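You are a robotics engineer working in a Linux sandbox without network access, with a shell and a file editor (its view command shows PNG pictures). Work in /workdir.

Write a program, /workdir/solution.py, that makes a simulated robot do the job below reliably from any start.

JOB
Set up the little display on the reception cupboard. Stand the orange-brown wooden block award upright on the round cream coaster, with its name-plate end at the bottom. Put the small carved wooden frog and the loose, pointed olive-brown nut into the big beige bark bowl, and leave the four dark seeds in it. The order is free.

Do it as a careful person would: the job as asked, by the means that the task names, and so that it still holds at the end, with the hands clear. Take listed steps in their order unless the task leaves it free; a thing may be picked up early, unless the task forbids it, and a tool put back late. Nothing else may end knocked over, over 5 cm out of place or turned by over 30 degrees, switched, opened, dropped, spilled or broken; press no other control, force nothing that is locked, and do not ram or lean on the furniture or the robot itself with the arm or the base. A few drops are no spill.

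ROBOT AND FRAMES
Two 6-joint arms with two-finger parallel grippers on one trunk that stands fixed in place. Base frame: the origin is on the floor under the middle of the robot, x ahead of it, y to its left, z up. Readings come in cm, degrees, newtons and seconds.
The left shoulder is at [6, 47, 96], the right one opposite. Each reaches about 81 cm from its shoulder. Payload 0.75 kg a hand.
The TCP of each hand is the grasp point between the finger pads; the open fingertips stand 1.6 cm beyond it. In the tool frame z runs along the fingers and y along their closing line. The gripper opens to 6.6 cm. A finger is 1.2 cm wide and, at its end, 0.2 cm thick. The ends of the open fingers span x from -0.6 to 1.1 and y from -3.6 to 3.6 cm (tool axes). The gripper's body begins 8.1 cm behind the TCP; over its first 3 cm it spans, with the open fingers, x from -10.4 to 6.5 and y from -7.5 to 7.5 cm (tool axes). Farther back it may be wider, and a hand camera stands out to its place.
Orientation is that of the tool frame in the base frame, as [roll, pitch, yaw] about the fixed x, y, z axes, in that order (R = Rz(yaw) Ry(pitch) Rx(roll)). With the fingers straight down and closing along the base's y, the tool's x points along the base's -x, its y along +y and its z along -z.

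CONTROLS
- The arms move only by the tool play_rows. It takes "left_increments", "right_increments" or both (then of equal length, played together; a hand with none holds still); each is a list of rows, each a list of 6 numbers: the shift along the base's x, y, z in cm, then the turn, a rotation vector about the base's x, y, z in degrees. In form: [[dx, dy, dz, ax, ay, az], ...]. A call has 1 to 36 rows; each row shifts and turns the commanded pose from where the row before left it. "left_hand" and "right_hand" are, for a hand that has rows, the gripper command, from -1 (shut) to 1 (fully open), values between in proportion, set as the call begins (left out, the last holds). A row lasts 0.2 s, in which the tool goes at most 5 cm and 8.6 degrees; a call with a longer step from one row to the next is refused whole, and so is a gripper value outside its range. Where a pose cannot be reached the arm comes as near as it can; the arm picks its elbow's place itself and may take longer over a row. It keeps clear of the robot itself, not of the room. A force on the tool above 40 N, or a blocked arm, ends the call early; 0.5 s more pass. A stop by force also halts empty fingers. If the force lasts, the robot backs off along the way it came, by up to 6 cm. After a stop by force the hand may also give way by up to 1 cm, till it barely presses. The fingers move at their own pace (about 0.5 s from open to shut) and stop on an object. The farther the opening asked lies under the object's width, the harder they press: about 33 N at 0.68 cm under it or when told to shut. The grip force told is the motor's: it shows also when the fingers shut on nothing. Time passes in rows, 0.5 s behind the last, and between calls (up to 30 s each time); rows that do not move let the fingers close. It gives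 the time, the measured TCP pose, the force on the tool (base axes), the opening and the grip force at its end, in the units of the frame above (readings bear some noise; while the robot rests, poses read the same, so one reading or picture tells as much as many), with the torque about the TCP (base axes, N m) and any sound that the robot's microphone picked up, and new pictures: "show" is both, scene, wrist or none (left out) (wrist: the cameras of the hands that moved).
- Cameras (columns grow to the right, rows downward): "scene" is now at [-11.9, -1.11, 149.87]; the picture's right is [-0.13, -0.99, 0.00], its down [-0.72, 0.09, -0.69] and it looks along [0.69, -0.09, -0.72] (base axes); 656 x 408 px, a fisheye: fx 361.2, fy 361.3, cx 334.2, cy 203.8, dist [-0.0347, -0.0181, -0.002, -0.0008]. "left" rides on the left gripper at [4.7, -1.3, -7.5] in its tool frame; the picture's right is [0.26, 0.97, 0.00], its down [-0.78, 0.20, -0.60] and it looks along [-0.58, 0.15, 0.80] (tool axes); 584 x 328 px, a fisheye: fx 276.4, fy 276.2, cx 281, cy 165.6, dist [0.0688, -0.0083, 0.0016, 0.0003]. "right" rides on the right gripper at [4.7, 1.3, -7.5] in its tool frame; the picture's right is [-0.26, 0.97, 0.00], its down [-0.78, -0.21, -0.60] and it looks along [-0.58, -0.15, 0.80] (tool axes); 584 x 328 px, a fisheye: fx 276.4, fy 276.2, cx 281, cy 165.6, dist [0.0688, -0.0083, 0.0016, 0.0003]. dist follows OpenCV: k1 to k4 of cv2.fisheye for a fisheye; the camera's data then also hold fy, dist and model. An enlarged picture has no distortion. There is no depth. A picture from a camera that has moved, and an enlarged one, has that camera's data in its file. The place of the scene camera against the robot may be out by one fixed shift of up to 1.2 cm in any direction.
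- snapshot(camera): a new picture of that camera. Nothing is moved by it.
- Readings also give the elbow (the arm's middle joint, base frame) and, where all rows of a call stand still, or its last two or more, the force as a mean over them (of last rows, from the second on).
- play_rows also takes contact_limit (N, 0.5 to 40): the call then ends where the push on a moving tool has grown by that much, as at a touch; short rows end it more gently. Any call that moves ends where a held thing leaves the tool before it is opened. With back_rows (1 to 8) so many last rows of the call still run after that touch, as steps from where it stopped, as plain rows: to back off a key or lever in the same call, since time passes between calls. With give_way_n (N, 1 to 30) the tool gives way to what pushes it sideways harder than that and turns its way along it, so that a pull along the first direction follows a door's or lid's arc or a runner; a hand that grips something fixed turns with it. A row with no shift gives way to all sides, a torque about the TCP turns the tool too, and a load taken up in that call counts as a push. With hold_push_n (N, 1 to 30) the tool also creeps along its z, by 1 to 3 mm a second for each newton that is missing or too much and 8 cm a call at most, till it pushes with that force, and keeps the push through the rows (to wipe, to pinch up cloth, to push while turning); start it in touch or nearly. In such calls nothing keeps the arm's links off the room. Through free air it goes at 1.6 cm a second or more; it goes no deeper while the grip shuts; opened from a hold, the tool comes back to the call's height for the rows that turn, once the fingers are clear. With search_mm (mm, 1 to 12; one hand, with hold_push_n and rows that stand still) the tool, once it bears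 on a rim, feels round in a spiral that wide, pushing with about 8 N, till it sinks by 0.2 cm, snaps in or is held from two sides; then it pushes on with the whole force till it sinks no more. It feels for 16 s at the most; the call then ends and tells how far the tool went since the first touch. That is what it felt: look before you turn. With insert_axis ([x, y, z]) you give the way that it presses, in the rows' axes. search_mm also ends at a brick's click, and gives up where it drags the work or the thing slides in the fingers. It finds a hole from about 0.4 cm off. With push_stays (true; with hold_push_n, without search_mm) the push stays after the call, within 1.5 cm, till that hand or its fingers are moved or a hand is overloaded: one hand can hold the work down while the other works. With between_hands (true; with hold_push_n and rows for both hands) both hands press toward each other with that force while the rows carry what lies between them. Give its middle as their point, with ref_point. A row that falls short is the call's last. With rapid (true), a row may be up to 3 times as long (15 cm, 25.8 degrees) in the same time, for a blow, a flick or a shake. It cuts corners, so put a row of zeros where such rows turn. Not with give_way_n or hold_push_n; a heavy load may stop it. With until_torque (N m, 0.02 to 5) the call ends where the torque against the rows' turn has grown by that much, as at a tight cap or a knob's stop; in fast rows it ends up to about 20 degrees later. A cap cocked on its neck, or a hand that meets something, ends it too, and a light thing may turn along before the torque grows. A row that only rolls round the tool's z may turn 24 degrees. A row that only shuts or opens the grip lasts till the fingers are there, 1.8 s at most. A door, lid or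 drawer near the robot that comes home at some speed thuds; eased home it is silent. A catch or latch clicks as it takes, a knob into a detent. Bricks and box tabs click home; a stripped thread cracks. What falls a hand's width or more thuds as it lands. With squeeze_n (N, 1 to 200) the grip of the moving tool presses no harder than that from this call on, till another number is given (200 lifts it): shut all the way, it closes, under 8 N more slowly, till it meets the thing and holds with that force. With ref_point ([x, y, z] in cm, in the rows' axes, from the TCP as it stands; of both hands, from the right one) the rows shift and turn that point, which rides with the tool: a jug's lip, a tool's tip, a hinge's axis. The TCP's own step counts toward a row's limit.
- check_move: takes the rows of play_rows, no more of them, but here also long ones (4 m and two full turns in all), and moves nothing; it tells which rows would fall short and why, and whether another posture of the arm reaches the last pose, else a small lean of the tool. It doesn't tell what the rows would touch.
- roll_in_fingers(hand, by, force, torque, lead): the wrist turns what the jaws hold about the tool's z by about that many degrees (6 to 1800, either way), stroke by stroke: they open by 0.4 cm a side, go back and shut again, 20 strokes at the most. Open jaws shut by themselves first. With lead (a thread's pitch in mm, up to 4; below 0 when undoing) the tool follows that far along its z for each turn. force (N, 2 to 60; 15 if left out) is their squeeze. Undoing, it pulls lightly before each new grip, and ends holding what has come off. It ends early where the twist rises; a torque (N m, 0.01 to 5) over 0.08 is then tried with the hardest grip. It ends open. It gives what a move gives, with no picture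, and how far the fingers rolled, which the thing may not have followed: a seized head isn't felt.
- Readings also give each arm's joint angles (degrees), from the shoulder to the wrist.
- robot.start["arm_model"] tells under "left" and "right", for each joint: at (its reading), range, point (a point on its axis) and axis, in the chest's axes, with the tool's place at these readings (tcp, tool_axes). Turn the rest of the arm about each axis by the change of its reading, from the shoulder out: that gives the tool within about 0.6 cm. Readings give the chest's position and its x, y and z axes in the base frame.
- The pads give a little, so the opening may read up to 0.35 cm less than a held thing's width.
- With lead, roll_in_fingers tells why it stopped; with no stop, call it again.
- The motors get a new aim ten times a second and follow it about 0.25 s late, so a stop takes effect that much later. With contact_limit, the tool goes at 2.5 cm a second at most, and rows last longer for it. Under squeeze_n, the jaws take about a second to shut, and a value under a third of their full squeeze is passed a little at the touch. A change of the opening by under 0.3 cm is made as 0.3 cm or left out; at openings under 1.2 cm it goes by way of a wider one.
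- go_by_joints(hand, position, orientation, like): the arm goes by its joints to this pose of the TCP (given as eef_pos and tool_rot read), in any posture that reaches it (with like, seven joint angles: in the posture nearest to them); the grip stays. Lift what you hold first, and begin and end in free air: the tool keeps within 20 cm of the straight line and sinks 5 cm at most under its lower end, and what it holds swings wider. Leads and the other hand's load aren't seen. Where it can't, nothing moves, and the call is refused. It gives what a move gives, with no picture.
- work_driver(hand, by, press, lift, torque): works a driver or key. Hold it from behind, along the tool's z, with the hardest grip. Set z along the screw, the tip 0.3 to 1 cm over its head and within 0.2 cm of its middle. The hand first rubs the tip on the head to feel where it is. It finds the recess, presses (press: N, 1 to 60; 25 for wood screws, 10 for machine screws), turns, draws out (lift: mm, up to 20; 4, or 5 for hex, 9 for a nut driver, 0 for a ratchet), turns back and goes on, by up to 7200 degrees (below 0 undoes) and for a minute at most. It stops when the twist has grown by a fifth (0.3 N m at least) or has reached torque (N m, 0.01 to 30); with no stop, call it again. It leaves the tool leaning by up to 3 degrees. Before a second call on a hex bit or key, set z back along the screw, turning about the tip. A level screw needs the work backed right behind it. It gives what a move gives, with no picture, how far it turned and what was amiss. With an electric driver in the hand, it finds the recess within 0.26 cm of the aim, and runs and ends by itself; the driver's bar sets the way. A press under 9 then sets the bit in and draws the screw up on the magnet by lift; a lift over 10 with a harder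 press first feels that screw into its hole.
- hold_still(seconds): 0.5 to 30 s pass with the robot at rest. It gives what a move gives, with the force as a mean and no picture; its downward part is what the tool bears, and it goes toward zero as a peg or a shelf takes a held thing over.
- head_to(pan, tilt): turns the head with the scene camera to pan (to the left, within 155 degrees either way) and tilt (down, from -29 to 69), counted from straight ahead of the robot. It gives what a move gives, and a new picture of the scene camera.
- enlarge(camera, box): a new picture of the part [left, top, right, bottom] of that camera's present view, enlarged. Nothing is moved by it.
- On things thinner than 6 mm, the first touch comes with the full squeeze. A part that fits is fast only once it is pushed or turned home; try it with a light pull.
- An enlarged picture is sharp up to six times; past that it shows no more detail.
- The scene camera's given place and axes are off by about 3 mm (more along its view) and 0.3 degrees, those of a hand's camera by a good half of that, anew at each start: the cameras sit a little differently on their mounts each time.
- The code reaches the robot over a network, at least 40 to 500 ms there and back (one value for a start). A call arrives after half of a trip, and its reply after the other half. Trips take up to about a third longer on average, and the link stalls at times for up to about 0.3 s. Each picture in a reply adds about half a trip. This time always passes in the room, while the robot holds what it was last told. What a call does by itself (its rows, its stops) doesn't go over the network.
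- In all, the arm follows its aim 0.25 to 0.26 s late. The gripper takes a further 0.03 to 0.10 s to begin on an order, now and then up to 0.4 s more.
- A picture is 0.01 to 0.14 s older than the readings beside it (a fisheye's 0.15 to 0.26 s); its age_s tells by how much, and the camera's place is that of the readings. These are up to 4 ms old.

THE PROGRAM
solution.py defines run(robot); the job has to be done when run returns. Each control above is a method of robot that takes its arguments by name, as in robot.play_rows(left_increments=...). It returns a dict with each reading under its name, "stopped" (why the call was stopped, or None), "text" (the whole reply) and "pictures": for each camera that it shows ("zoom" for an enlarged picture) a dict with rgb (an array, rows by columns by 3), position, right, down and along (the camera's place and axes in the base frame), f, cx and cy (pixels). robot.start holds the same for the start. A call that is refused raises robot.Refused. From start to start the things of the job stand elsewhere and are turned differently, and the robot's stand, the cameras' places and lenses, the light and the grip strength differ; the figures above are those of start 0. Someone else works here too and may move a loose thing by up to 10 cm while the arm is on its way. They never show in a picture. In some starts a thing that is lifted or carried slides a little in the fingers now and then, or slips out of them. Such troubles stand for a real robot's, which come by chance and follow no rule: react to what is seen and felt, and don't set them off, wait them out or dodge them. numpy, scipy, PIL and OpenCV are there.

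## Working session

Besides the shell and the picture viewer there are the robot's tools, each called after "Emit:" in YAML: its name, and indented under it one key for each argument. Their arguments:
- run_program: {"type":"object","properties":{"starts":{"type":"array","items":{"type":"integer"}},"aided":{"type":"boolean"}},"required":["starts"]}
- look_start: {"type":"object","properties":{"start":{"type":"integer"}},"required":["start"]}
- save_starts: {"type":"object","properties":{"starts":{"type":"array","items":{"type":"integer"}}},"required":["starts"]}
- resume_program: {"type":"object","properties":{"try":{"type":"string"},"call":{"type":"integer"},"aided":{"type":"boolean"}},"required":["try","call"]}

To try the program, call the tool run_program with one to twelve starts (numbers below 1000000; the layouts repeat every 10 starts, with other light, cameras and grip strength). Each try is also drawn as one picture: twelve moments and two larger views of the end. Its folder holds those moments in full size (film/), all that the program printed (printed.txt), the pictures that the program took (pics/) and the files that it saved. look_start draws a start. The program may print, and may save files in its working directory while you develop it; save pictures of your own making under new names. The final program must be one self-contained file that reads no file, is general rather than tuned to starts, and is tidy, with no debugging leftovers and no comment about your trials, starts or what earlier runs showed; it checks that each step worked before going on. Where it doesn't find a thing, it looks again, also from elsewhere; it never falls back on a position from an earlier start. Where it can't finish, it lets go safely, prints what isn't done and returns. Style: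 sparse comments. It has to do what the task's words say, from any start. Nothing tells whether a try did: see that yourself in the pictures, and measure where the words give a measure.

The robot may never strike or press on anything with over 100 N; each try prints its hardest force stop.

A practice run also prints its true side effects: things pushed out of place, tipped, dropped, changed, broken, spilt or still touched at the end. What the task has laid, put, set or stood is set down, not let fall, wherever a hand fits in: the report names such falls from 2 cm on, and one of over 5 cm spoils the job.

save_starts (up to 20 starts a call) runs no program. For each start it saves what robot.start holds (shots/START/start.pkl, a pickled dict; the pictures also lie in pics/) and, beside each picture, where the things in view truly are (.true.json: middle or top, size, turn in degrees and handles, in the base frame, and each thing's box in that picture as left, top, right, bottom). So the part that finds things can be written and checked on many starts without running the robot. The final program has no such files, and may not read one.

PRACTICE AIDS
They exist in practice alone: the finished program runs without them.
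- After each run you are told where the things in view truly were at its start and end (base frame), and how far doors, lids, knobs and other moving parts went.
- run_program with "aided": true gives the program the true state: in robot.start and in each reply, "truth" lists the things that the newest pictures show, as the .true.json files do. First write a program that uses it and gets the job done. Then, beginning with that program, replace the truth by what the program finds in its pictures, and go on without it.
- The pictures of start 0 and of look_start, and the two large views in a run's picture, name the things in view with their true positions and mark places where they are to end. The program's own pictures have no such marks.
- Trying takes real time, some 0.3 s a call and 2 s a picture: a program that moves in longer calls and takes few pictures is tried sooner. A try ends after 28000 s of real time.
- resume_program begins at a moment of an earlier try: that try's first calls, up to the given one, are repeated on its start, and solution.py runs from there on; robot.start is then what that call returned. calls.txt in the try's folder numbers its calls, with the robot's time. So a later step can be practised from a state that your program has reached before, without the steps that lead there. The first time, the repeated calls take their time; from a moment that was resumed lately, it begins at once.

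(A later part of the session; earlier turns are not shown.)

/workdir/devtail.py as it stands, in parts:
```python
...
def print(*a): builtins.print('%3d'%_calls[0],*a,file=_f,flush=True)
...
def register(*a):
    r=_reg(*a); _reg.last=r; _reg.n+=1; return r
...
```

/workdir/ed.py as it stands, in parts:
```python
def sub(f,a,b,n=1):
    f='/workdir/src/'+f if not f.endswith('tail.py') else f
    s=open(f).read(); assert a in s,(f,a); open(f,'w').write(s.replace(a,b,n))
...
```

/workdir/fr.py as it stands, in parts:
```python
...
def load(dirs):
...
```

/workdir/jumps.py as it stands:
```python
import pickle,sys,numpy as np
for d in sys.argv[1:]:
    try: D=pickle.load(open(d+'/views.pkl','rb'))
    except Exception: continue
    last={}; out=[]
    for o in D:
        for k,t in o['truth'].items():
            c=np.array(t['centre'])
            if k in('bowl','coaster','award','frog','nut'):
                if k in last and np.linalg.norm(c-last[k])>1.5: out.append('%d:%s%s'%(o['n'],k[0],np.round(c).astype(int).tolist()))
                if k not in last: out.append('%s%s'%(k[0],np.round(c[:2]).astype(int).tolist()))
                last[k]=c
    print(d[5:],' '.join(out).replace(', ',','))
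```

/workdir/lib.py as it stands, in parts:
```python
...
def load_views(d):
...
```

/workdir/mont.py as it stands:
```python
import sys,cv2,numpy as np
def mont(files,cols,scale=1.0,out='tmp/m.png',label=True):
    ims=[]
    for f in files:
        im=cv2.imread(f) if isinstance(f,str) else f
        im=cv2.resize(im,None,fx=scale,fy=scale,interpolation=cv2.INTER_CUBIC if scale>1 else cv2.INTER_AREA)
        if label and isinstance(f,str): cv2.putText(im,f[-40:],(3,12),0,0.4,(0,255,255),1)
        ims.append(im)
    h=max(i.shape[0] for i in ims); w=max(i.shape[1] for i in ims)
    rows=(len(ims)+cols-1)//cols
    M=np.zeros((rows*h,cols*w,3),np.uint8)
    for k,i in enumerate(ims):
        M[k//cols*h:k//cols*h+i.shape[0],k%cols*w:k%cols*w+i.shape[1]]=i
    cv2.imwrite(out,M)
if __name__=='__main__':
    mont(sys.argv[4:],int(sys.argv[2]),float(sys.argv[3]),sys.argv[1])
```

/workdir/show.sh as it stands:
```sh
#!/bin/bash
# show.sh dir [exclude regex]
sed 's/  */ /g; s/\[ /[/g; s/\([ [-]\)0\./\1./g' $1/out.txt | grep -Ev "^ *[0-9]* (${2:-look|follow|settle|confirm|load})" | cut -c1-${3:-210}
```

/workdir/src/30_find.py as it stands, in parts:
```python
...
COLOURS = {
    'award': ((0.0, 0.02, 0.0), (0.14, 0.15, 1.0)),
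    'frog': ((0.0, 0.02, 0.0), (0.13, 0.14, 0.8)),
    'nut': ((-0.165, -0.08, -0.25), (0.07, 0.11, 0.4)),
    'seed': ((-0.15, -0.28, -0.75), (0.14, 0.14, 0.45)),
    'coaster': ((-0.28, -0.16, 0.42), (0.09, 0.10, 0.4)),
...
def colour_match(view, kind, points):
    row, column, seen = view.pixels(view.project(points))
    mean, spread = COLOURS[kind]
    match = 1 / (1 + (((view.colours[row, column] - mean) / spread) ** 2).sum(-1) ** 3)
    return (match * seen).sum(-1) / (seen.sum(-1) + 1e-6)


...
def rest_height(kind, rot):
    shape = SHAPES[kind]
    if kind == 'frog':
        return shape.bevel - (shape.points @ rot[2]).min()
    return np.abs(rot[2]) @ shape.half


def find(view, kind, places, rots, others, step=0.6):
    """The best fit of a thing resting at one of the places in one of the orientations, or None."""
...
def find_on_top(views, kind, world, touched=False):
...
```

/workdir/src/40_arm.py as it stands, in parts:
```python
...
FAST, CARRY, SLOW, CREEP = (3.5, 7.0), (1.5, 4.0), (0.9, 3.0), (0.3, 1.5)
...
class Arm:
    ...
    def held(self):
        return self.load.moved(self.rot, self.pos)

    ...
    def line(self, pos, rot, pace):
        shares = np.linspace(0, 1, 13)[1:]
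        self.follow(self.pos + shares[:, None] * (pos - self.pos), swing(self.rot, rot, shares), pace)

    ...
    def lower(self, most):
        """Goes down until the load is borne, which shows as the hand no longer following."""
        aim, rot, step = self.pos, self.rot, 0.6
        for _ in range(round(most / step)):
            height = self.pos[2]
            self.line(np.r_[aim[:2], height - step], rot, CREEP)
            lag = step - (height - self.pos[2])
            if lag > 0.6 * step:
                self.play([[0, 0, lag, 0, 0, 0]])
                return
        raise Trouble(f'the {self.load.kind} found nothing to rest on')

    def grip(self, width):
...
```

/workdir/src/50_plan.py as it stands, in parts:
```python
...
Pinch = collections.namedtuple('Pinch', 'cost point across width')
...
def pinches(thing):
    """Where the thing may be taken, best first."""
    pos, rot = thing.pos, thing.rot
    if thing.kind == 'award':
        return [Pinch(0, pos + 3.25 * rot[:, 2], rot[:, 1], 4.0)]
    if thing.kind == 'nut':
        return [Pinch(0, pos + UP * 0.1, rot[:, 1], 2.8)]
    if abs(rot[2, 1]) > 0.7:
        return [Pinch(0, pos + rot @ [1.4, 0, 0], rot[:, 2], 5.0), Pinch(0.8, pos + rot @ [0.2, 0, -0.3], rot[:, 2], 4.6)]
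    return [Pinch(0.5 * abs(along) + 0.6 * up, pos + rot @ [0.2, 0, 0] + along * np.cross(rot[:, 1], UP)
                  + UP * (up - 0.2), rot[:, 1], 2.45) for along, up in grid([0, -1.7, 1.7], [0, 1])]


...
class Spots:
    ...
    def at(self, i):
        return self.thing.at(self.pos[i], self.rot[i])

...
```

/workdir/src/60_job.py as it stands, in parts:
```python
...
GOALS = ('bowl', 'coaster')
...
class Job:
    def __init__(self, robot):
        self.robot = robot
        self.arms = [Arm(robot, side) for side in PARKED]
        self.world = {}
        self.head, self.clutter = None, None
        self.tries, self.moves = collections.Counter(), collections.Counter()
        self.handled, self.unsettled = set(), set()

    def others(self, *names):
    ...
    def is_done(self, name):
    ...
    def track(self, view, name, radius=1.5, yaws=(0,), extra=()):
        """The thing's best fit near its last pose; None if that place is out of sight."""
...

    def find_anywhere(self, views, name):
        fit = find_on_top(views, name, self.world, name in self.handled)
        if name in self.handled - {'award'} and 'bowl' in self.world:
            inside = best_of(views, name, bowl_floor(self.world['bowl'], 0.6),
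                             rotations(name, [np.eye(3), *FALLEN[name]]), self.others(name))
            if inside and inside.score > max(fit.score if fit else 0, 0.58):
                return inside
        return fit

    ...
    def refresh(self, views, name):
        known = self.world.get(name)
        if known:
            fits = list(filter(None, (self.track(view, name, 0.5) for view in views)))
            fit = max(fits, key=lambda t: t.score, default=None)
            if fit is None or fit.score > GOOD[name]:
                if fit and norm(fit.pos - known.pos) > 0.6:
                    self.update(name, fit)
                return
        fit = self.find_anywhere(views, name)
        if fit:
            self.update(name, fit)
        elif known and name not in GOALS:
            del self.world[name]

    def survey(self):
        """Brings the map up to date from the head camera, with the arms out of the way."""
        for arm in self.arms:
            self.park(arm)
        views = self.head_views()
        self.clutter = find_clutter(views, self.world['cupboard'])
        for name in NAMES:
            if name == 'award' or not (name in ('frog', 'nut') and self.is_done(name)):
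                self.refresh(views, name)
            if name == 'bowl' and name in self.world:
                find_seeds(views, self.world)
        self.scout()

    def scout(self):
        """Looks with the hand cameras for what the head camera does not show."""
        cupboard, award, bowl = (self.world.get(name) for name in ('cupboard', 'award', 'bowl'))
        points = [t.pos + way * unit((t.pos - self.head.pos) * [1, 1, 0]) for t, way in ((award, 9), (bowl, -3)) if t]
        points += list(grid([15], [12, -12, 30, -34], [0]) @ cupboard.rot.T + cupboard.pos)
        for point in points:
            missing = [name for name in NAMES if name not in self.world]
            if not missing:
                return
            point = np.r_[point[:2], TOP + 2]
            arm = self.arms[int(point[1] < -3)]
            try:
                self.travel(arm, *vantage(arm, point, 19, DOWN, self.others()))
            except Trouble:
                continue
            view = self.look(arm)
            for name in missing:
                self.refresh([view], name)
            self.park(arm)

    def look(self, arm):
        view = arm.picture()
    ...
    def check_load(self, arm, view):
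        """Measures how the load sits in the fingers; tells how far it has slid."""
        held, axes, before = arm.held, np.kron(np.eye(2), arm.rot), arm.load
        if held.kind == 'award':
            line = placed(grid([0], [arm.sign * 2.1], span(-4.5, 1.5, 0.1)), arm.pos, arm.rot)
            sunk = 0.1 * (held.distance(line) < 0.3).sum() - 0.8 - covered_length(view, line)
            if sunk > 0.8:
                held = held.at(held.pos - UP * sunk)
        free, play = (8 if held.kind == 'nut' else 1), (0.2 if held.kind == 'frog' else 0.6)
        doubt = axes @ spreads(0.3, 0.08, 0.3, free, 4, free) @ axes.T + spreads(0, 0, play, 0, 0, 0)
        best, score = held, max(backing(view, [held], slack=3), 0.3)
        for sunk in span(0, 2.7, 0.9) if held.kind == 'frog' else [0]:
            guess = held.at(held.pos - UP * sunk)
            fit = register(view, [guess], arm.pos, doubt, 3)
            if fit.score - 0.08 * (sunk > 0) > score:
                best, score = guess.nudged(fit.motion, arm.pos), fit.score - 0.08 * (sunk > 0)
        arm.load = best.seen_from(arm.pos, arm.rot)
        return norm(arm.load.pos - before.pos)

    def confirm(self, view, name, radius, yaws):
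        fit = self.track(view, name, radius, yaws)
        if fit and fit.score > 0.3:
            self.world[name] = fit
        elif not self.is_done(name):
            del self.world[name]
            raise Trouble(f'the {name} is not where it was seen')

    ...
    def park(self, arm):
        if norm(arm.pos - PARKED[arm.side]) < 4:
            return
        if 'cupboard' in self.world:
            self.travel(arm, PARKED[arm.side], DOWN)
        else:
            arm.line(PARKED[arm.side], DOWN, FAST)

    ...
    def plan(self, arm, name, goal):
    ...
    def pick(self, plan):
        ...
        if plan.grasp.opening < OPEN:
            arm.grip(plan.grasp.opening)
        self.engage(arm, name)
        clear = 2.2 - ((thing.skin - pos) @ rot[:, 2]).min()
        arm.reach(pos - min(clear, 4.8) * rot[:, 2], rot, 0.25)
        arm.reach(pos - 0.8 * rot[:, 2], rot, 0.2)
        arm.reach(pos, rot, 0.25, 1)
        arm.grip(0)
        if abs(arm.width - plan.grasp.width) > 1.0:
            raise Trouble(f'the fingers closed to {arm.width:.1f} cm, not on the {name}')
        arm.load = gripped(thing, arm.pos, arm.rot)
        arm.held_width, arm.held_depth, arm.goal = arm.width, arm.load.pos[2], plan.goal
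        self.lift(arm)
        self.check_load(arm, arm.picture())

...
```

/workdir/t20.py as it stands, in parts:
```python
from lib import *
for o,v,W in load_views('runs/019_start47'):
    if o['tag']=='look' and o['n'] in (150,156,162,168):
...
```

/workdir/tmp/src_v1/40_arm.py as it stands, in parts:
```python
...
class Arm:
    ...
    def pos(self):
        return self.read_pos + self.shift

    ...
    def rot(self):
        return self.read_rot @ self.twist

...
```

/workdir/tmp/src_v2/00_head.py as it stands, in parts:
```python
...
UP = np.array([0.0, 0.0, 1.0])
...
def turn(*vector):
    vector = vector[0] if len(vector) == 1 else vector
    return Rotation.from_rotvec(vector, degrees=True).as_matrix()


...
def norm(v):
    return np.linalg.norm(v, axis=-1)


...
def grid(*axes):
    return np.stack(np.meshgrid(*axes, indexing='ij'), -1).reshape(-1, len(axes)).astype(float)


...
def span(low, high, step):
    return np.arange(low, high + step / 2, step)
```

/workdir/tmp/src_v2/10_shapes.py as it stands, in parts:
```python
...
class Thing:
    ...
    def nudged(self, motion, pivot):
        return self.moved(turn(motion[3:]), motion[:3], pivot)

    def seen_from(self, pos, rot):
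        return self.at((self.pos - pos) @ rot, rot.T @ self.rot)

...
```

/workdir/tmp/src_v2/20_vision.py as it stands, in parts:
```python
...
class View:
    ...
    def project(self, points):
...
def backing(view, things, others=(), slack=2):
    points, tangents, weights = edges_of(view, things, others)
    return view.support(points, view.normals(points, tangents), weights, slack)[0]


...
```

```bash
cd /workdir; ./show.sh runs/019_start52 'follow|settle' | head -50; python3 jumps.py runs/019_start52 2>&1 | head
```

```text
 5 SURVEY t=9 cupboard [34.4 . 70. ] y6 s0.91 | bowl [53.1 -16.2 73.9] y-0 s0.83 | award [42.6 5. 76.3] y-179 s0.83 | coaster [43.9 27.8 70.3] y0 s0.98 | frog [43.9 -33.7 72.5] y-136 s0.67 | nut [55.3 23.2 71.2
 5 PLAN left nut left c3.9 g3.4 lean-40 tilt0 o5.4 [46.2 41. 71.2]
 8 look l sc0.80 n1 d [-.6 .9 .4] [-3.5 4.3 4.6] cal [1.8 -.5 -.1 -5.8 1.6 -.4 . .7 .2]
 10 look l sc0.74 n1 d [-.1 .5 -.2] [.4 .4 .5] cal [1.9 -.4 -. -6.1 1.1 -.4 -. 1.1 .2]
 10 confirm nut [55.4 23. 71.2] y137 s0.61 ('nut', .61) moved [.2 -.2 -. ]
 12 look l sc0.46 n2 d [. -.3 -.1] [-.1 . . ] cal [1.8 -.3 -.1 -6.1 1.1 -.6 . 1.1 .2]
 12 confirm nut [55.4 23. 71.2] y138 s0.87 ('nut', .87) moved [. . .]
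 18 shut 2.94 hand moved [.2 -. -. ]
 20 load nut d [.1 .1 . ] [-8.9 1.4 18.1] w 2.93 at [55.3 22.6 73.5] sc0.90 true [55.7, 22.1, 73.5] 1
 22 load nut d [.1 -.1 -.1] [1.4 .1 4.1] w 2.93 at [52.3 27.7 73.8] sc0.94 true [52.6, 27.2, 73.7] 1
 24 load nut d [. -. .] [.4 .1 1.4] w 2.93 at [48.4 33. 73.3] sc0.94 true [48.8, 32.5, 73.2] 1
 26 load nut d [.1 -. -.1] [.6 . .3] w 2.93 at [45. 38.1 73.1] sc0.91 true [45.3, 37.5, 72.8] 2
 28 load nut d [-. -. -.] [.1 -.2 -.2] w 2.93 at [41. 43. 73.] sc0.90 true [41.4, 42.4, 72.7] 2
 29 load nut d [. . .] [-. . .] w 2.93 at [41. 43. 73.] sc0.90 true [41.4, 42.4, 72.7] 2
 29 look l sc0.00 n2 d [. .1 . ] [.1 -. -.1] cal [1.8 -.3 -.1 -6.1 1.1 -.6 . 1.1 .2]
 32 load nut d [-. . -.] [-. . .] w 2.93 at [40.8 43.1 72.5] sc0.88 true [41.1, 42.5, 72.2] 2
 33 load nut d [. . .] [-. . .] w 2.93 at [40.8 43.1 72.5] sc0.88 true [41.1, 42.5, 72.2] 2
 33 look l sc0.00 n2 d [. . .] [. . .] cal [1.8 -.3 -.1 -6.1 1.1 -.6 . 1.1 .2]
 44 lower [.5 -.1 -.4] calls 3 base z 70.02
 49 look l sc0.56 n1 d [.1 -.1 .2] [-.2 -.4 -.1] cal [1.7 -.4 -.1 -5.9 1. -.8 -. 1.1 .2]
 49 confirm nut [40.9 43. 71.2] y-134 s0.75 ('nut', .75) moved [-. .1 -. ]
 52 SURVEY t=132 coaster [45.6 34.1 70.3] y0 s0.97 seeds 4 [('b', .83), ('a', .78), ('a', .75), ('c', .04), ('f', .66), ('n', .71)]
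 52 PLAN left award coaster c0.0 g0.0 lean-8 tilt0 o6.6 [45.6 34.1 76.8]
 55 look l sc0.84 n1 d [-.2 .5 -.1] [-. .3 -.6] cal [1.5 -.4 -.1 -6.2 .9 -.5 . 1.5 .2]
 55 confirm award [42.6 5. 76.3] y-179 s0.81 ('award', .81) moved [-. -. -.]
 57 look l sc0.84 n1 d [-. -. .] [-.1 -.1 . ] cal [1.4 -.5 -.1 -6.2 .8 -.5 . 1.6 .1]
 57 confirm award [42.6 5. 76.3] y-179 s0.79 ('award', .79) moved [-. . -.]
 62 shut 3.98 hand moved [.1 . -. ]
 65 load award d [-. -. .1] [. -.3 -.1] w 3.98 at [42.4 5.2 77.8] sc0.89 true [42.8, 4.2, 77.9] 1
 67 load award d [-. -. .] [-.1 -.1 -. ] w 3.98 at [42.3 8.7 78.2] sc0.91 true [42.7, 7.8, 78.3] 1
 69 load award d [. . .] [-. -. .1] w 3.98 at [42.5 12.4 78.2] sc0.90 true [42.9, 11.5, 78.2] 1
 71 load award d [. . -.] [. -. .2] w 3.98 at [42.3 16.2 78. ] sc0.91 true [42.6, 15.2, 78.0] 1
 73 load award d [-. -. .] [-. -.2 -. ] w 3.98 at [42.9 19.7 78.1] sc0.92 true [43.2, 18.8, 78.1] 1
 75 load award d [. -. -.] [. -. .] w 3.98 at [43.3 23.2 78. ] sc0.90 true [43.5, 22.3, 78.0] 0
 77 load award d [.1 . -. ] [. .3 .1] w 3.98 at [43.7 27.2 78.1] sc0.89 true [43.9, 26.2, 78.0] 0
 79 load award d [-. -. .] [. . -.] w 3.98 at [44.2 30.6 78.1] sc0.90 true [44.4, 29.6, 78.0] 1
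 81 load award d [-. -. .] [-. . .] w 3.98 at [45.6 34.1 78.2] sc0.89 true [45.8, 33.0, 78.1] 0
 84 load award d [. . .] [-. . .] w 3.98 at [45.6 34.1 78.2] sc0.90 true [45.8, 33.0, 78.1] 0
 84 look l sc0.79 n1 d [.1 -.3 . ] [-.2 -.1 .1] cal [1.4 -.5 -.1 -6.2 .8 -.5 . 1.6 .1]
 89 lower [.1 -.2 -.6] calls 3 base z 70.71
 94 look l sc0.79 n1 d [-.1 .2 -.1] [.3 .1 -.2] cal [1.4 -.5 -. -6.2 .8 -.5 . 1.6 .1]
 94 confirm award [45.6 34.1 76.8] y-179 s0.77 ('award', .77) moved [.1 -. . ]
 97 SURVEY t=212 seeds 4 [('b', .84), ('a', .81), ('c', .61), ('f', .68), ('n', .66)]
 97 PLAN left nut right c2.0 g0.4 lean-8 tilt0 o5.4 [40.2 2.6 71.2]
100 look l sc0.78 n1 d [. -.2 -. ] [-. -.1 -.1] cal [1.4 -.5 -. -6.1 .9 -.4 . 1.6 . ]
100 confirm nut [40.6 43.1 71.2] y-130 s0.78 ('nut', .78) moved [-.3 .1 . ]
102 look l sc0.79 n1 d [. .1 -. ] [. -.1 -.1] cal [1.4 -.6 -.1 -6.1 .9 -.3 -. 1.6 -. ]
102 confirm nut [40.6 43.1 71.2] y-128 s0.81 ('nut', .81) moved [. . .]
108 shut 2.46 hand moved [-. -. -.]
110 load nut d [.1 -.1 -.4] [3.1 -1.3 3.7] w 2.46 at [40.9 43.3 74.3] sc0.88 true [41.2, 42.4, 74.0] 1
019_start52 a[43,4] c[44,27] f[44,-35] b[54,-17] n[56,22] 12:c[46,33,70] 29:n[41,42,73] 84:a[46,33,78] 129:n[41,2,72] 167:n[52,-10,80] 179:n[53,-9,72] 194:f[45,-35,75] 196:f[50,-37,75] 198:f[54,-38,79] 200:f[54,-35,82] 202:f[54,-30,82] 204:f[53,-24,82] 218:f[54,-24,74]
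```

```bash
cd /workdir; cp -r src tmp/src_v3; cat > e30.py <<'E'
from ed import *
sub('src/30_find.py','''    mean, spread = COLOURS[kind]
    match = 1 / (1 + (((view.colours[row, column] - mean) / spread) ** 2).sum(-1) ** 3)
''','''    mean, spread = COLOURS[kind]
    leeway = 1.0 if view.dist is None else 1.5  # sheen shifts the colours in a hand camera's close view
    match = 1 / (1 + (norm((view.colours[row, column] - mean) / spread) / leeway) ** 6)
''')
sub('src/60_job.py','''        best, score = held, max(backing(view, [held], slack=3), 0.3)
        for sunk in span(0, 2.7, 0.9) if held.kind == 'frog' else [0]:
            guess = held.at(held.pos - UP * sunk)
            fit = register(view, [guess], arm.pos, doubt, 3)
            if fit.score - 0.08 * (sunk > 0) > score:
                best, score = guess.nudged(fit.motion, arm.pos), fit.score - 0.08 * (sunk > 0)
        arm.load = best.seen_from(arm.pos, arm.rot)
''','''        best, score, guesses = held, max(backing(view, [held], slack=3), 0.3), [held]
        if held.kind == 'frog':
            guesses += [held.at(held.pos - UP * sunk) for sunk in (0.9, 1.8, 2.7)]
            guesses.append(held.at(held.pos, turn(0, 0, 180) @ held.rot))
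        for guess in guesses:
            fit = register(view, [guess], arm.pos, doubt, 3)
            merit = fit.score - 0.08 * (guess is not held)
            if merit > score:
                best, score = guess.nudged(fit.motion, arm.pos), merit
        arm.load = best.seen_from(arm.pos, arm.rot)
        # A load slides out of the fingers, not into them.
        arm.load.pos[2] = max(arm.load.pos[2], before.pos[2] - 0.3, arm.held_depth - 0.2)
''')
sub('src/60_job.py','''(self.track(view, name, 0.5) for view in views)''','''(self.track(view, name, 2.5 if name in GOALS else 0.5) for view in views)''')
sub('src/60_job.py','''        fit = self.track(view, name, radius, yaws)
        if fit and fit.score > 0.3:
            self.world[name] = fit
        elif not self.is_done(name):
            del self.world[name]
''','''        fit = self.track(view, name, radius, yaws)
        if fit and fit.score > (0.15 if self.misses_at(self.world[name]) else 0.3):
            self.world[name] = fit
        elif not self.is_done(name):
            self.missed.append(self.world.pop(name))
''')
sub('src/60_job.py','''    def find_anywhere(self, views, name):
        fit = find_on_top(views, name, self.world, name in self.handled)
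''','''    def misses_at(self, thing):
        return sum(t.kind == thing.kind and norm(t.pos - thing.pos) < 2 for t in self.missed)

    def find_anywhere(self, views, name):
        """Searches the top and the bowl, but not where the thing has twice been missed."""
        barred = {i: t for i, t in enumerate(self.missed) if t.kind == name and self.misses_at(t) > 1}
        fit = find_on_top(views, name, {**self.world, **barred}, name in self.handled)
''')
sub('src/60_job.py','''        self.handled, self.unsettled = set(), set()
''','''        self.handled, self.unsettled, self.missed = set(), set(), []
''')
sub('src/60_job.py','''                self.refresh([view], name)
            self.park(arm)
''','''                self.refresh([view], name)
            self.park(arm)
        self.missed.clear()
''')
sub('src/60_job.py','''        if abs(arm.width - plan.grasp.width) > 1.0:
''','''        if arm.width < 0.5:
            self.missed.append(thing)
        if abs(arm.width - plan.grasp.width) > 1.0:
''')
sub('src/40_arm.py','''            self.line(np.r_[aim[:2], height - step], rot, CREEP)
''','''            try:
                self.line(np.r_[aim[:2], height - step], rot, CREEP)
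            except Trouble:
                if self.load:
                    raise
                return
''')
E
python3 e30.py; grep -n "held_depth" src/*.py; cat > t24.py <<'E'
from lib import *
for o,v,W in load_views('runs/019_start47'):
    if o['tag']=='look' and o['n']>=150:
        t=W['nut']; others=[x for k,x in W.items() if k!='nut']
        places = t.pos + grid(*[span(-2, 2, 0.5)] * 2, [-rest_height(t.kind, t.rot)])
        f=find(v,'nut',places,[turn(0,0,a)@t.rot for a in span(0,345,15)],others,.5)
        g=find(v,'nut',places+[0,7,0],[turn(0,0,a)@t.rot for a in span(0,345,15)],others,.5)
        print(o['n'],f and (f.pos,round(f.yaw),round(f.score,2)),g and round(g.score,2),o['truth']['nut'])
E
python3 t24.py
```

```text
src/40_arm.py:59:        self.held_width = self.held_depth = 0.0
src/60_job.py:328:        arm.held_width, arm.held_depth, arm.goal = arm.width, arm.load.pos[2], plan.goal
src/60_job.py:371:            if arm.load.pos[2] - arm.held_depth > SLIDE[name] and not arrived and not self.in_bowl(arm.held):
150 None None {'name': 'bunya nut', 'centre': [42.8, -7.4, 71.3], 'size': [2.8, 5.1, 2.4], 'yaw': 50.0, 'tilt': 78, 'foot_top_z': [69.4, 73.2]}
156 None None {'name': 'bunya nut', 'centre': [42.8, -7.4, 71.3], 'size': [2.8, 5.1, 2.4], 'yaw': 50.0, 'tilt': 78, 'foot_top_z': [69.4, 73.2]}
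162 (array([43.74, -7.62, 71.2 ]), 162, np.float64(0.23)) None {'name': 'bunya nut', 'centre': [42.8, -7.4, 71.3], 'size': [2.8, 5.1, 2.4], 'yaw': 50.0, 'tilt': 78, 'foot_top_z': [69.4, 73.2]}
168 (array([43.46, -7.66, 71.2 ]), 164, np.float64(0.18)) None {'name': 'bunya nut', 'centre': [42.8, -7.4, 71.3], 'size': [2.8, 5.1, 2.4], 'yaw': 50.0, 'tilt': 78, 'foot_top_z': [69.4, 73.2]}
174 (array([43.53, -7.52, 71.2 ]), 166, np.float64(0.26)) None {'name': 'bunya nut', 'centre': [42.8, -7.4, 71.3], 'size': [2.8, 5.1, 2.4], 'yaw': 50.0, 'tilt': 78, 'foot_top_z': [69.4, 73.2]}
180 (array([43.86, -7.67, 71.2 ]), 163, np.float64(0.28)) None {'name': 'bunya nut', 'centre': [42.8, -7.4, 71.3], 'size': [2.8, 5.1, 2.4], 'yaw': 50.0, 'tilt': 78, 'foot_top_z': [69.4, 73.2]}
186 (array([43.8 , -7.73, 71.2 ]), -13, np.float64(0.24)) None {'name': 'bunya nut', 'centre': [42.8, -7.4, 71.3], 'size': [2.8, 5.1, 2.4], 'yaw': 50.0, 'tilt': 78, 'foot_top_z': [69.4, 73.2]}Traceback (most recent call last):
  File "/workdir/e30.py", line 2, in <module>
    sub('src/30_find.py','''    mean, spread = COLOURS[kind]
    ~~~^^^^^^^^^^^^^^^^^^^^^^^^^^^^^^^^^^^^^^^^^^^^^^^^^^^^^
        match = 1 / (1 + (((view.colours[row, column] - mean) / spread) ** 2).sum(-1) ** 3)
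        ^^^^^^^^^^^^^^^^^^^^^^^^^^^^^^^^^^^^^^^^^^^^^^^^^^^^^^^^^^^^^^^^^^^^^^^^^^^^^^^^^^^
    ...<2 lines>...
        match = 1 / (1 + (norm((view.colours[row, column] - mean) / spread) / leeway) ** 6)
        ^^^^^^^^^^^^^^^^^^^^^^^^^^^^^^^^^^^^^^^^^^^^^^^^^^^^^^^^^^^^^^^^^^^^^^^^^^^^^^^^^^^
    ''')
    ^^^^
  File "/workdir/ed.py", line 3, in sub
    s=open(f).read(); assert a in s,(f,a); open(f,'w').write(s.replace(a,b,n))
      ~~~~^^^
FileNotFoundError: [Errno 2] No such file or directory: '/workdir/src/src/30_find.py'
```

```bash
cd /workdir; cat ed.py; sed -i "s#'src/#'#" e30.py; python3 e30.py; python3 t24.py | cut -c1-90
```

```text
def sub(f,a,b,n=1):
    f='/workdir/src/'+f if not f.endswith('tail.py') else f
    s=open(f).read(); assert a in s,(f,a); open(f,'w').write(s.replace(a,b,n))
def between(f,a,b,new):
    f='/workdir/src/'+f if not f.endswith('tail.py') else f
    s=open(f).read(); i=s.index(a); j=s.index(b,i) if b else len(s); open(f,'w').write(s[:i]+new+s[j:])
150 (array([43.68, -7.2 , 71.2 ]), 172, np.float64(0.45)) None {'name': 'bunya nut', 'cent
156 (array([43.44, -7.47, 71.2 ]), 174, np.float64(0.46)) None {'name': 'bunya nut', 'cent
162 (array([43.56, -7.46, 71.2 ]), 165, np.float64(0.48)) 0.01 {'name': 'bunya nut', 'cent
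168 (array([43.59, -7.58, 71.2 ]), -18, np.float64(0.39)) None {'name': 'bunya nut', 'cent
174 (array([43.42, -7.52, 71.2 ]), 171, np.float64(0.5)) None {'name': 'bunya nut', 'centr
180 (array([43.63, -7.47, 71.2 ]), 165, np.float64(0.48)) 0.01 {'name': 'bunya nut', 'cent
186 (array([43.7 , -7.47, 71.2 ]), 166, np.float64(0.46)) 0.01 {'name': 'bunya nut', 'cent
```

```bash
cd /workdir; ls shots | tr '\n' ' '; python3 - <<'E'
import json,glob,cv2,numpy as np
ims=[]
for s in range(10):
    f=glob.glob(f'shots/{s}/pics/*scene*.true.json') or glob.glob(f'shots/{s}/*scene*.true.json')
    T=json.load(open(f[0])); T=T if isinstance(T,list) else T.get('things',T)
    a=[t for t in T if 'award' in t['name']][0]; print(s,a)
E
python3 - <<'E'
import sys; sys.path.insert(0,'/workdir')
from lib import *
ims=[]
for d in ['018_start0','019_start41','019_start52','018_start23','019_start44','019_start45','019_start46','019_start47','019_start48','019_start49']:
    L=[(o,v,W) for o,v,W in load_views('runs/'+d) if o['tag']=='head']
    for o,v,W in (L[0],L[-2]):
        u=v.project(W['award'].pos).astype(int)
        if not (70<u[0]<v.size[0]-70): o,v,W=L[1] if o is L[0][0] else L[-1]; u=v.project(W['award'].pos).astype(int)
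        p=np.pad(v.rgb,((100,100),(100,100),(0,0))); ims.append(p[u[1]:u[1]+200,u[0]+20:u[0]+180,::-1])
cv2.imwrite('tmp/a.png',np.vstack([np.hstack(ims[0::2]),np.hstack(ims[1::2])]))
E
```

```text
0 1 10 11 12 13 14 15 16 17 18 19 2 3 4 5 6 7 8 9 0 {'name': 'gum block award', 'centre': [49.7, 2.5, 76.2], 'size': [7.5, 4.0, 12.5], 'yaw': -140.0, 'tilt': 0, 'foot_top_z': [70.0, 82.5], 'box': [278, 205, 310, 255]}
1 {'name': 'gum block award', 'centre': [42.1, -0.8, 76.2], 'size': [7.5, 4.0, 12.5], 'yaw': -147.0, 'tilt': 0, 'foot_top_z': [70.0, 82.5], 'box': [310, 120, 341, 173]}
2 {'name': 'gum block award', 'centre': [42.9, 4.0, 76.2], 'size': [7.5, 4.0, 12.5], 'yaw': 2.0, 'tilt': 0, 'foot_top_z': [70.0, 82.5], 'box': [258, 131, 285, 185]}
3 {'name': 'gum block award', 'centre': [42.5, -2.2, 76.2], 'size': [7.5, 4.0, 12.5], 'yaw': 29.0, 'tilt': 0, 'foot_top_z': [70.0, 82.5], 'box': [402, 247, 435, 300]}
4 {'name': 'gum block award', 'centre': [43.1, -0.8, 76.2], 'size': [7.5, 4.0, 12.5], 'yaw': 93.0, 'tilt': 0, 'foot_top_z': [70.0, 82.5], 'box': [316, 194, 349, 234]}
5 {'name': 'gum block award', 'centre': [46.3, 3.2, 76.2], 'size': [7.5, 4.0, 12.5], 'yaw': 117.0, 'tilt': 0, 'foot_top_z': [70.0, 82.5], 'box': [191, 302, 235, 356]}
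6 {'name': 'gum block award', 'centre': [37.8, 2.3, 76.2], 'size': [7.5, 4.0, 12.5], 'yaw': 52.0, 'tilt': 0, 'foot_top_z': [70.0, 82.5], 'box': [361, 250, 396, 302]}
7 {'name': 'gum block award', 'centre': [44.2, 6.2, 76.2], 'size': [7.5, 4.0, 12.5], 'yaw': 65.0, 'tilt': 0, 'foot_top_z': [70.0, 82.5], 'box': [192, 228, 232, 269]}
8 {'name': 'gum block award', 'centre': [47.9, 5.1, 76.2], 'size': [7.5, 4.0, 12.5], 'yaw': 55.0, 'tilt': 0, 'foot_top_z': [70.0, 82.5], 'box': [169, 152, 213, 195]}
9 {'name': 'gum block award', 'centre': [48.7, 8.0, 76.2], 'size': [7.5, 4.0, 12.5], 'yaw': -7.0, 'tilt': 0, 'foot_top_z': [70.0, 82.5], 'box': [260, 301, 285, 350]}
```

View /workdir/tmp/a.png

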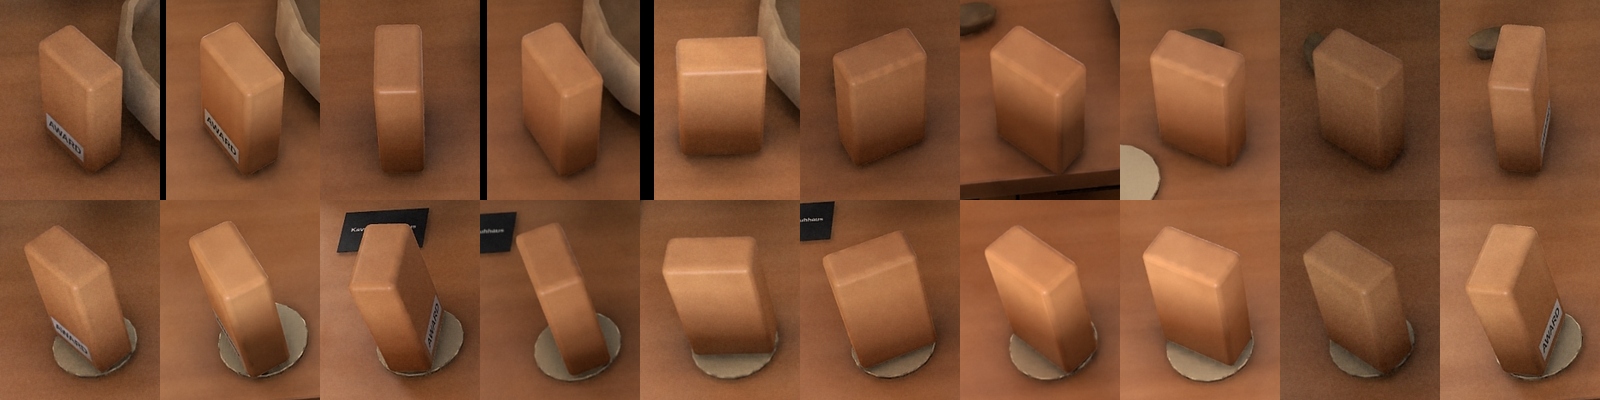

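```bash
cd /workdir; cat > e31.py <<'E'
from ed import *
sub('60_job.py','''            if name == 'award' or not (name in ('frog', 'nut') and self.is_done(name)):
''','''            if not (name in ('frog', 'nut') and self.is_done(name)):
''')
sub('50_plan.py','''        return [Pinch(0, pos + rot @ [1.4, 0, 0], rot[:, 2], 5.0), Pinch(0.8, pos + rot @ [0.2, 0, -0.3], rot[:, 2], 4.6)]
''','''        return [Pinch(0, pos + rot @ [1.4, 0, 0], rot[:, 2], 5.0),
                Pinch(0.8, pos + rot @ [0.2, 0, -0.3], rot[:, 2], 4.6)]
''')
sub('40_arm.py','''        """Goes down until the load is borne, which shows as the hand no longer following."""''','''        """Goes down until the load is borne: the hand no longer follows, or the load leaves the fingers."""''')
E
python3 e31.py; ./build.sh; awk 'length>120{print FILENAME": "FNR": "length}' solution.py; python3 -m pyflakes solution.py 2>&1 | head; ./build.sh dev; python3 -c "import solution"
```

```text
python3.13: No module named pyflakes
```

Emit:
run_program:
  starts: [60,61,62,63,64,67]

```text
start 60: the program ran to its end; ended at 375 s after 215 calls; force stops 0; side effects: none; picture: runs/020_start60/film.png
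truly, at the start (base frame, cm): gum block award middle [49.7, 2.5, 76.2], turned -140.0 degrees; coaster middle [49.2, 26.3, 70.2], turned -100.0 degrees; wooden frog middle [43.9, -26.0, 72.5], turned 128.0 degrees; paperbark bowl middle [57.2, -13.8, 73.9], turned -135.0 degrees; bunya nut middle [57.2, 19.0, 71.2], turned -95.0 degrees; black bean seed middle [54.0, -17.0, 72.5], turned -135.0 degrees; black bean seed middle [54.0, -10.6, 72.5], turned 75.0 degrees; black bean seed middle [60.4, -17.0, 72.5], turned -65.0 degrees; black bean seed middle [60.4, -10.6, 72.5], turned 5.0 degrees
truly, at the end (base frame, cm): gum block award middle [49.5, 26.3, 76.7], turned -141.0 degrees; coaster middle [49.2, 26.3, 70.2], turned -100.0 degrees; wooden frog middle [57.0, -20.4, 73.7], turned 136.0 degrees; paperbark bowl middle [57.2, -14.0, 73.9], turned -135.0 degrees; bunya nut middle [57.1, -6.6, 72.4], turned -62.0 degrees
truly, parts that move: map cupboard door turns from 0 (shut) to 100 (open) degrees: 0 at the start, 0 to 0 on the way, 0 at the end; leaflet cupboard door turns from 0 (shut) to 100 (open) degrees: 0 at the start, 0 to 0 on the way, 0 at the end; screen standby key slides from 0 (shut) to 3 (open) mm: -0 at the start, -0 to -0 on the way, -0 at the end; screen next key slides from 0 (shut) to 3 (open) mm: -0 at the start, -0 to -0 on the way, -0 at the end

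start 61: the program ran to its end; ended at 301 s after 179 calls; force stops 0; side effects: none; picture: runs/020_start61/film.png
truly, at the start (base frame, cm): gum block award middle [42.1, -0.8, 76.2], turned -147.0 degrees; coaster middle [38.5, 20.4, 70.2], turned -169.0 degrees; wooden frog middle [44.4, -34.9, 72.5], turned -135.0 degrees; paperbark bowl middle [53.6, -17.3, 73.9], turned -135.0 degrees; bunya nut middle [44.0, 29.6, 71.2], turned 107.0 degrees; black bean seed middle [50.5, -20.5, 72.5], turned -135.0 degrees; black bean seed middle [50.5, -14.1, 72.5], turned 75.0 degrees; black bean seed middle [56.8, -20.5, 72.5], turned -65.0 degrees; black bean seed middle [56.8, -14.2, 72.5], turned 5.0 degrees; business card middle [60.2, 40.0, 70.1], turned -85.0 degrees
truly, at the end (base frame, cm): gum block award middle [38.8, 20.3, 76.7], turned -146.0 degrees; coaster middle [38.6, 20.4, 70.2], turned -169.0 degrees; wooden frog middle [53.9, -24.0, 73.7], turned -87.0 degrees; paperbark bowl middle [53.5, -17.4, 73.9], turned -134.0 degrees; bunya nut middle [52.6, -10.0, 72.4], turned -174.0 degrees
truly, parts that move: map cupboard door turns from 0 (shut) to 100 (open) degrees: 0 at the start, 0 to 0 on the way, 0 at the end; leaflet cupboard door turns from 0 (shut) to 100 (open) degrees: 0 at the start, 0 to 0 on the way, 0 at the end; screen standby key slides from 0 (shut) to 3 (open) mm: -0 at the start, -0 to -0 on the way, -0 at the end; screen next key slides from 0 (shut) to 3 (open) mm: -0 at the start, -0 to -0 on the way, -0 at the end

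start 62: the program ran to its end; ended at 431 s after 219 calls; force stops 0; side effects: none; picture: runs/020_start62/film.png
truly, at the start (base frame, cm): gum block award middle [42.9, 4.0, 76.2], turned 2.0 degrees; coaster middle [44.1, 26.7, 70.2], turned -21.0 degrees; wooden frog middle [44.4, -34.9, 72.5], turned -135.0 degrees; paperbark bowl middle [53.6, -17.3, 73.9], turned -135.0 degrees; bunya nut middle [55.7, 22.4, 71.2], turned 50.0 degrees; black bean seed middle [50.5, -14.1, 72.5], turned 75.0 degrees; black bean seed middle [50.5, -20.5, 72.5], turned -135.0 degrees; business card middle [60.2, 40.0, 70.1], turned -85.0 degrees; black bean seed middle [56.8, -14.2, 72.5], turned 5.0 degrees; black bean seed middle [56.8, -20.5, 72.5], turned -65.0 degrees
truly, at the end (base frame, cm): gum block award middle [43.7, 26.6, 76.7], turned 1.0 degrees; coaster middle [44.2, 26.7, 70.2], turned -21.0 degrees; wooden frog middle [47.3, -17.4, 73.7], turned -87.0 degrees; paperbark bowl middle [53.5, -17.4, 73.9], turned -135.0 degrees; bunya nut middle [52.6, -24.4, 72.4], turned 4.0 degrees
truly, parts that move: map cupboard door turns from 0 (shut) to 100 (open) degrees: 0 at the start, 0 to 0 on the way, 0 at the end; leaflet cupboard door turns from 0 (shut) to 100 (open) degrees: 0 at the start, 0 to 0 on the way, 0 at the end; screen standby key slides from 0 (shut) to 3 (open) mm: -0 at the start, -0 to -0 on the way, -0 at the end; screen next key slides from 0 (shut) to 3 (open) mm: -0 at the start, -0 to -0 on the way, -0 at the end

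start 63: the program ran to its end; ended at 331 s after 169 calls; force stops 0; side effects: none; picture: runs/020_start63/film.png
truly, at the start (base frame, cm): gum block award middle [42.5, -2.2, 76.2], turned 29.0 degrees; coaster middle [45.9, 26.7, 70.2], turned -127.0 degrees; wooden frog middle [41.7, -31.3, 72.5], turned -94.0 degrees; paperbark bowl middle [53.6, -17.3, 73.9], turned -135.0 degrees; bunya nut middle [48.9, 11.3, 71.2], turned -77.0 degrees; black bean seed middle [50.4, -20.5, 72.5], turned -135.0 degrees; black bean seed middle [50.5, -14.1, 72.5], turned 75.0 degrees; black bean seed middle [56.8, -14.2, 72.5], turned 5.0 degrees; black bean seed middle [56.8, -20.5, 72.5], turned -65.0 degrees
truly, at the end (base frame, cm): gum block award middle [45.7, 26.7, 76.7], turned 28.0 degrees; coaster middle [45.8, 26.6, 70.2], turned -127.0 degrees; wooden frog middle [53.5, -23.7, 73.7], turned -85.0 degrees; paperbark bowl middle [53.6, -17.3, 73.9], turned -135.0 degrees; bunya nut middle [46.1, -15.2, 72.4], turned -103.0 degrees
truly, parts that move: map cupboard door turns from 0 (shut) to 100 (open) degrees: 0 at the start, 0 to 0 on the way, 0 at the end; leaflet cupboard door turns from 0 (shut) to 100 (open) degrees: 0 at the start, 0 to 0 on the way, 0 at the end; screen standby key slides from 0 (shut) to 3 (open) mm: -0 at the start, -0 to -0 on the way, -0 at the end; screen next key slides from 0 (shut) to 3 (open) mm: -0 at the start, -0 to -0 on the way, -0 at the end

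start 64: the program ran to its end; ended at 315 s after 166 calls; force stops 0; side effects: none; picture: runs/020_start64/film.png
truly, at the start (base frame, cm): gum block award middle [43.1, -0.8, 76.2], turned 93.0 degrees; coaster middle [43.2, 23.1, 70.2], turned -65.0 degrees; wooden frog middle [44.4, -34.9, 72.5], turned -135.0 degrees; paperbark bowl middle [53.6, -17.3, 73.9], turned -135.0 degrees; bunya nut middle [49.9, 14.2, 71.2], turned -57.0 degrees; black bean seed middle [50.5, -14.1, 72.5], turned 75.0 degrees; black bean seed middle [50.5, -20.5, 72.5], turned -135.0 degrees; black bean seed middle [56.8, -14.2, 72.5], turned 5.0 degrees; black bean seed middle [56.8, -20.5, 72.5], turned -65.0 degrees
truly, at the end (base frame, cm): gum block award middle [43.0, 23.3, 76.7], turned 94.0 degrees; coaster middle [43.2, 23.1, 70.2], turned -65.0 degrees; wooden frog middle [46.5, -16.3, 73.7], turned 165.0 degrees; paperbark bowl middle [53.3, -17.4, 73.9], turned -135.0 degrees; bunya nut middle [55.2, -24.4, 72.4], turned -178.0 degrees
truly, parts that move: map cupboard door turns from 0 (shut) to 100 (open) degrees: 0 at the start, 0 to 0 on the way, 0 at the end; leaflet cupboard door turns from 0 (shut) to 100 (open) degrees: 0 at the start, 0 to 0 on the way, 0 at the end; screen standby key slides from 0 (shut) to 3 (open) mm: -0 at the start, -0 to -0 on the way, -0 at the end; screen next key slides from 0 (shut) to 3 (open) mm: -0 at the start, -0 to -0 on the way, -0 at the end

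start 67: the program ran to its end; ended at 397 s after 185 calls; force stops 0; side effects: none; picture: runs/020_start67/film.png
truly, at the start (base frame, cm): gum block award middle [44.2, 6.2, 76.2], turned 65.0 degrees; coaster middle [39.5, 13.9, 70.2], turned -52.0 degrees; wooden frog middle [41.6, -33.3, 72.5], turned 36.0 degrees; paperbark bowl middle [53.6, -17.3, 73.9], turned -135.0 degrees; bunya nut middle [55.6, 6.9, 71.2], turned 11.0 degrees; black bean seed middle [50.5, -14.1, 72.5], turned 75.0 degrees; black bean seed middle [50.4, -20.5, 72.5], turned -135.0 degrees; black bean seed middle [56.8, -14.2, 72.5], turned 5.0 degrees; black bean seed middle [56.8, -20.5, 72.5], turned -65.0 degrees
truly, at the end (base frame, cm): gum block award middle [39.8, 14.2, 76.7], turned 65.0 degrees; coaster middle [39.5, 13.9, 70.2], turned -52.0 degrees; wooden frog middle [47.6, -18.3, 73.7], turned 86.0 degrees; paperbark bowl middle [53.7, -17.3, 73.9], turned -135.0 degrees; bunya nut middle [55.0, -24.4, 72.4], turned 4.0 degrees
truly, parts that move: screen standby key slides from 0 (shut) to 3 (open) mm: -0 at the start, -0 to -0 on the way, -0 at the end; screen next key slides from 0 (shut) to 3 (open) mm: -0 at the start, -0 to -0 on the way, -0 at the end; leaflet cupboard door turns from 0 (shut) to 100 (open) degrees: 0 at the start, 0 to 0 on the way, 0 at the end
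```

```bash
cd /workdir; cat brief.sh; for d in runs/020_*; do echo "== $d"; ./show.sh $d 'look|follow|settle|confirm|load|shut|lower|SURVEY' 150; done; python3 mont.py tmp/m.png 2 0.6 runs/020_start{60,62,64,67}/film.png
```

```text
#!/bin/bash
for d in "$@"; do echo "== $d"; ./show.sh $d 'look|follow|confirm|load|shut|SURVEY|PLAN' 150; done
== runs/020_start60
 5 PLAN left nut left c1.6 g1.1 lean-32 tilt0 o5.7 [53.2 41.2 71.2]
 42 PLAN left award coaster c2.2 g2.1 lean-8 tilt-12 o6.6 [49.3 27.4 76.7]
 84 PLAN left nut right c3.1 g0.0 lean0 tilt0 o5.4 [44.2 7.6 71.2]
130 PLAN right nut bowl c1.3 g0.9 lean-32 tilt-0 o5.4 [57.2 -5.8 72.4]
173 PLAN right frog bowl c2.0 g0.7 lean-16 tilt6 o5.1 [57.2 -19.3 73.7]
215 END clock 375 cpu 88
== runs/020_start61
 5 PLAN left award coaster c1.4 g1.3 lean-8 tilt-6 o6.6 [39. 19.7 76.7]
 58 PLAN left nut right c1.7 g0.1 lean-8 tilt0 o5.4 [40.8 2.6 71.2]
 96 PLAN right nut bowl c0.5 g0.2 lean-16 tilt0 o5.4 [52.8 -10.6 72.4]
139 PLAN right frog bowl c1.0 g0.0 lean0 tilt0 o5.1 [53.8 -24.5 73.7]
179 END clock 300 cpu 60
== runs/020_start62
 5 PLAN left nut left c3.8 g3.3 lean-40 tilt0 o5.7 [45.2 38.4 71.2]
 45 PLAN left award coaster c0.0 g0.0 lean-8 tilt0 o6.6 [42.9 26.1 76.8]
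 85 PLAN left nut right c1.0 g0.1 lean-8 tilt0 o5.4 [38.9 2.6 71.2]
126 PLAN right nut bowl c0.6 g0.2 lean-16 tilt0 o5.4 [51.1 -10.1 72.4]
173 PLAN right frog bowl c2.1 g0.0 lean0 tilt0 o5.1 [45.6 -17.6 73.7]
219 END clock 430 cpu 99
== runs/020_start63
 5 PLAN left award coaster c1.9 g1.8 lean-8 tilt-12 o6.6 [45.5 25.7 76.7]
 52 PLAN left nut right c0.6 g0.2 lean-16 tilt0 o5.4 [40. 2.6 71.2]
 89 PLAN right nut bowl c0.4 g0.0 lean8 tilt-0 o5.4 [46.2 -17.4 72.4]
127 PLAN right frog bowl c1.9 g0.1 lean0 tilt0 o5.1 [53.2 -24.8 73.7]
169 END clock 330 cpu 60
== runs/020_start64
 5 PLAN left award coaster c0.5 g0.2 lean16 tilt0 o6.6 [42.2 23. 76.7]
 47 PLAN left nut right c1.8 g0.5 lean-8 tilt0 o5.4 [39.7 2.7 71.2]
 86 PLAN right nut bowl c0.5 g0.2 lean-16 tilt0 o5.4 [52. -10.4 72.4]
125 WEAK nut [53.8 -24.2 72.4] y-87 s0.77 ('nut', .16) moved [. . .]
128 PLAN right frog bowl c2.4 g0.0 lean8 tilt0 o5.1 [45.9 -16.4 73.7]
166 END clock 314 cpu 68
== runs/020_start67
 5 PLAN left award coaster c0.2 g0.0 lean8 tilt0 o6.6 [40. 13.9 76.8]
 45 PLAN right frog bowl c1.6 g0.0 lean0 tilt0 o5.1 [54. -23.6 73.7]
 61 SLID frog d [.5 -.1 .3] [4.1 -.4 179.5] w 2.28 at [42.3 -33. 74.8] sc0.62
 92 SHOVE nut [56.2 6.9 71.2] y-100 s0.72 from [56.1 11. 72.6] to [54.9 4.6 72.6] z [.5 -.1 -.8]
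 94 SHOVE nut [56.2 6.9 71.2] y-97 s0.70 from [56.1 11. 72.6] to [54.9 4.6 72.6] z [.5 -.1 -.8]
106 PLAN left nut right c4.8 g4.2 lean-32 tilt5 o6.0 [41.6 -4.8 71.2]
143 PLAN right nut bowl c0.2 g0.0 lean0 tilt0 o5.4 [55. -24.1 72.4]
185 END clock 395 cpu 71
```

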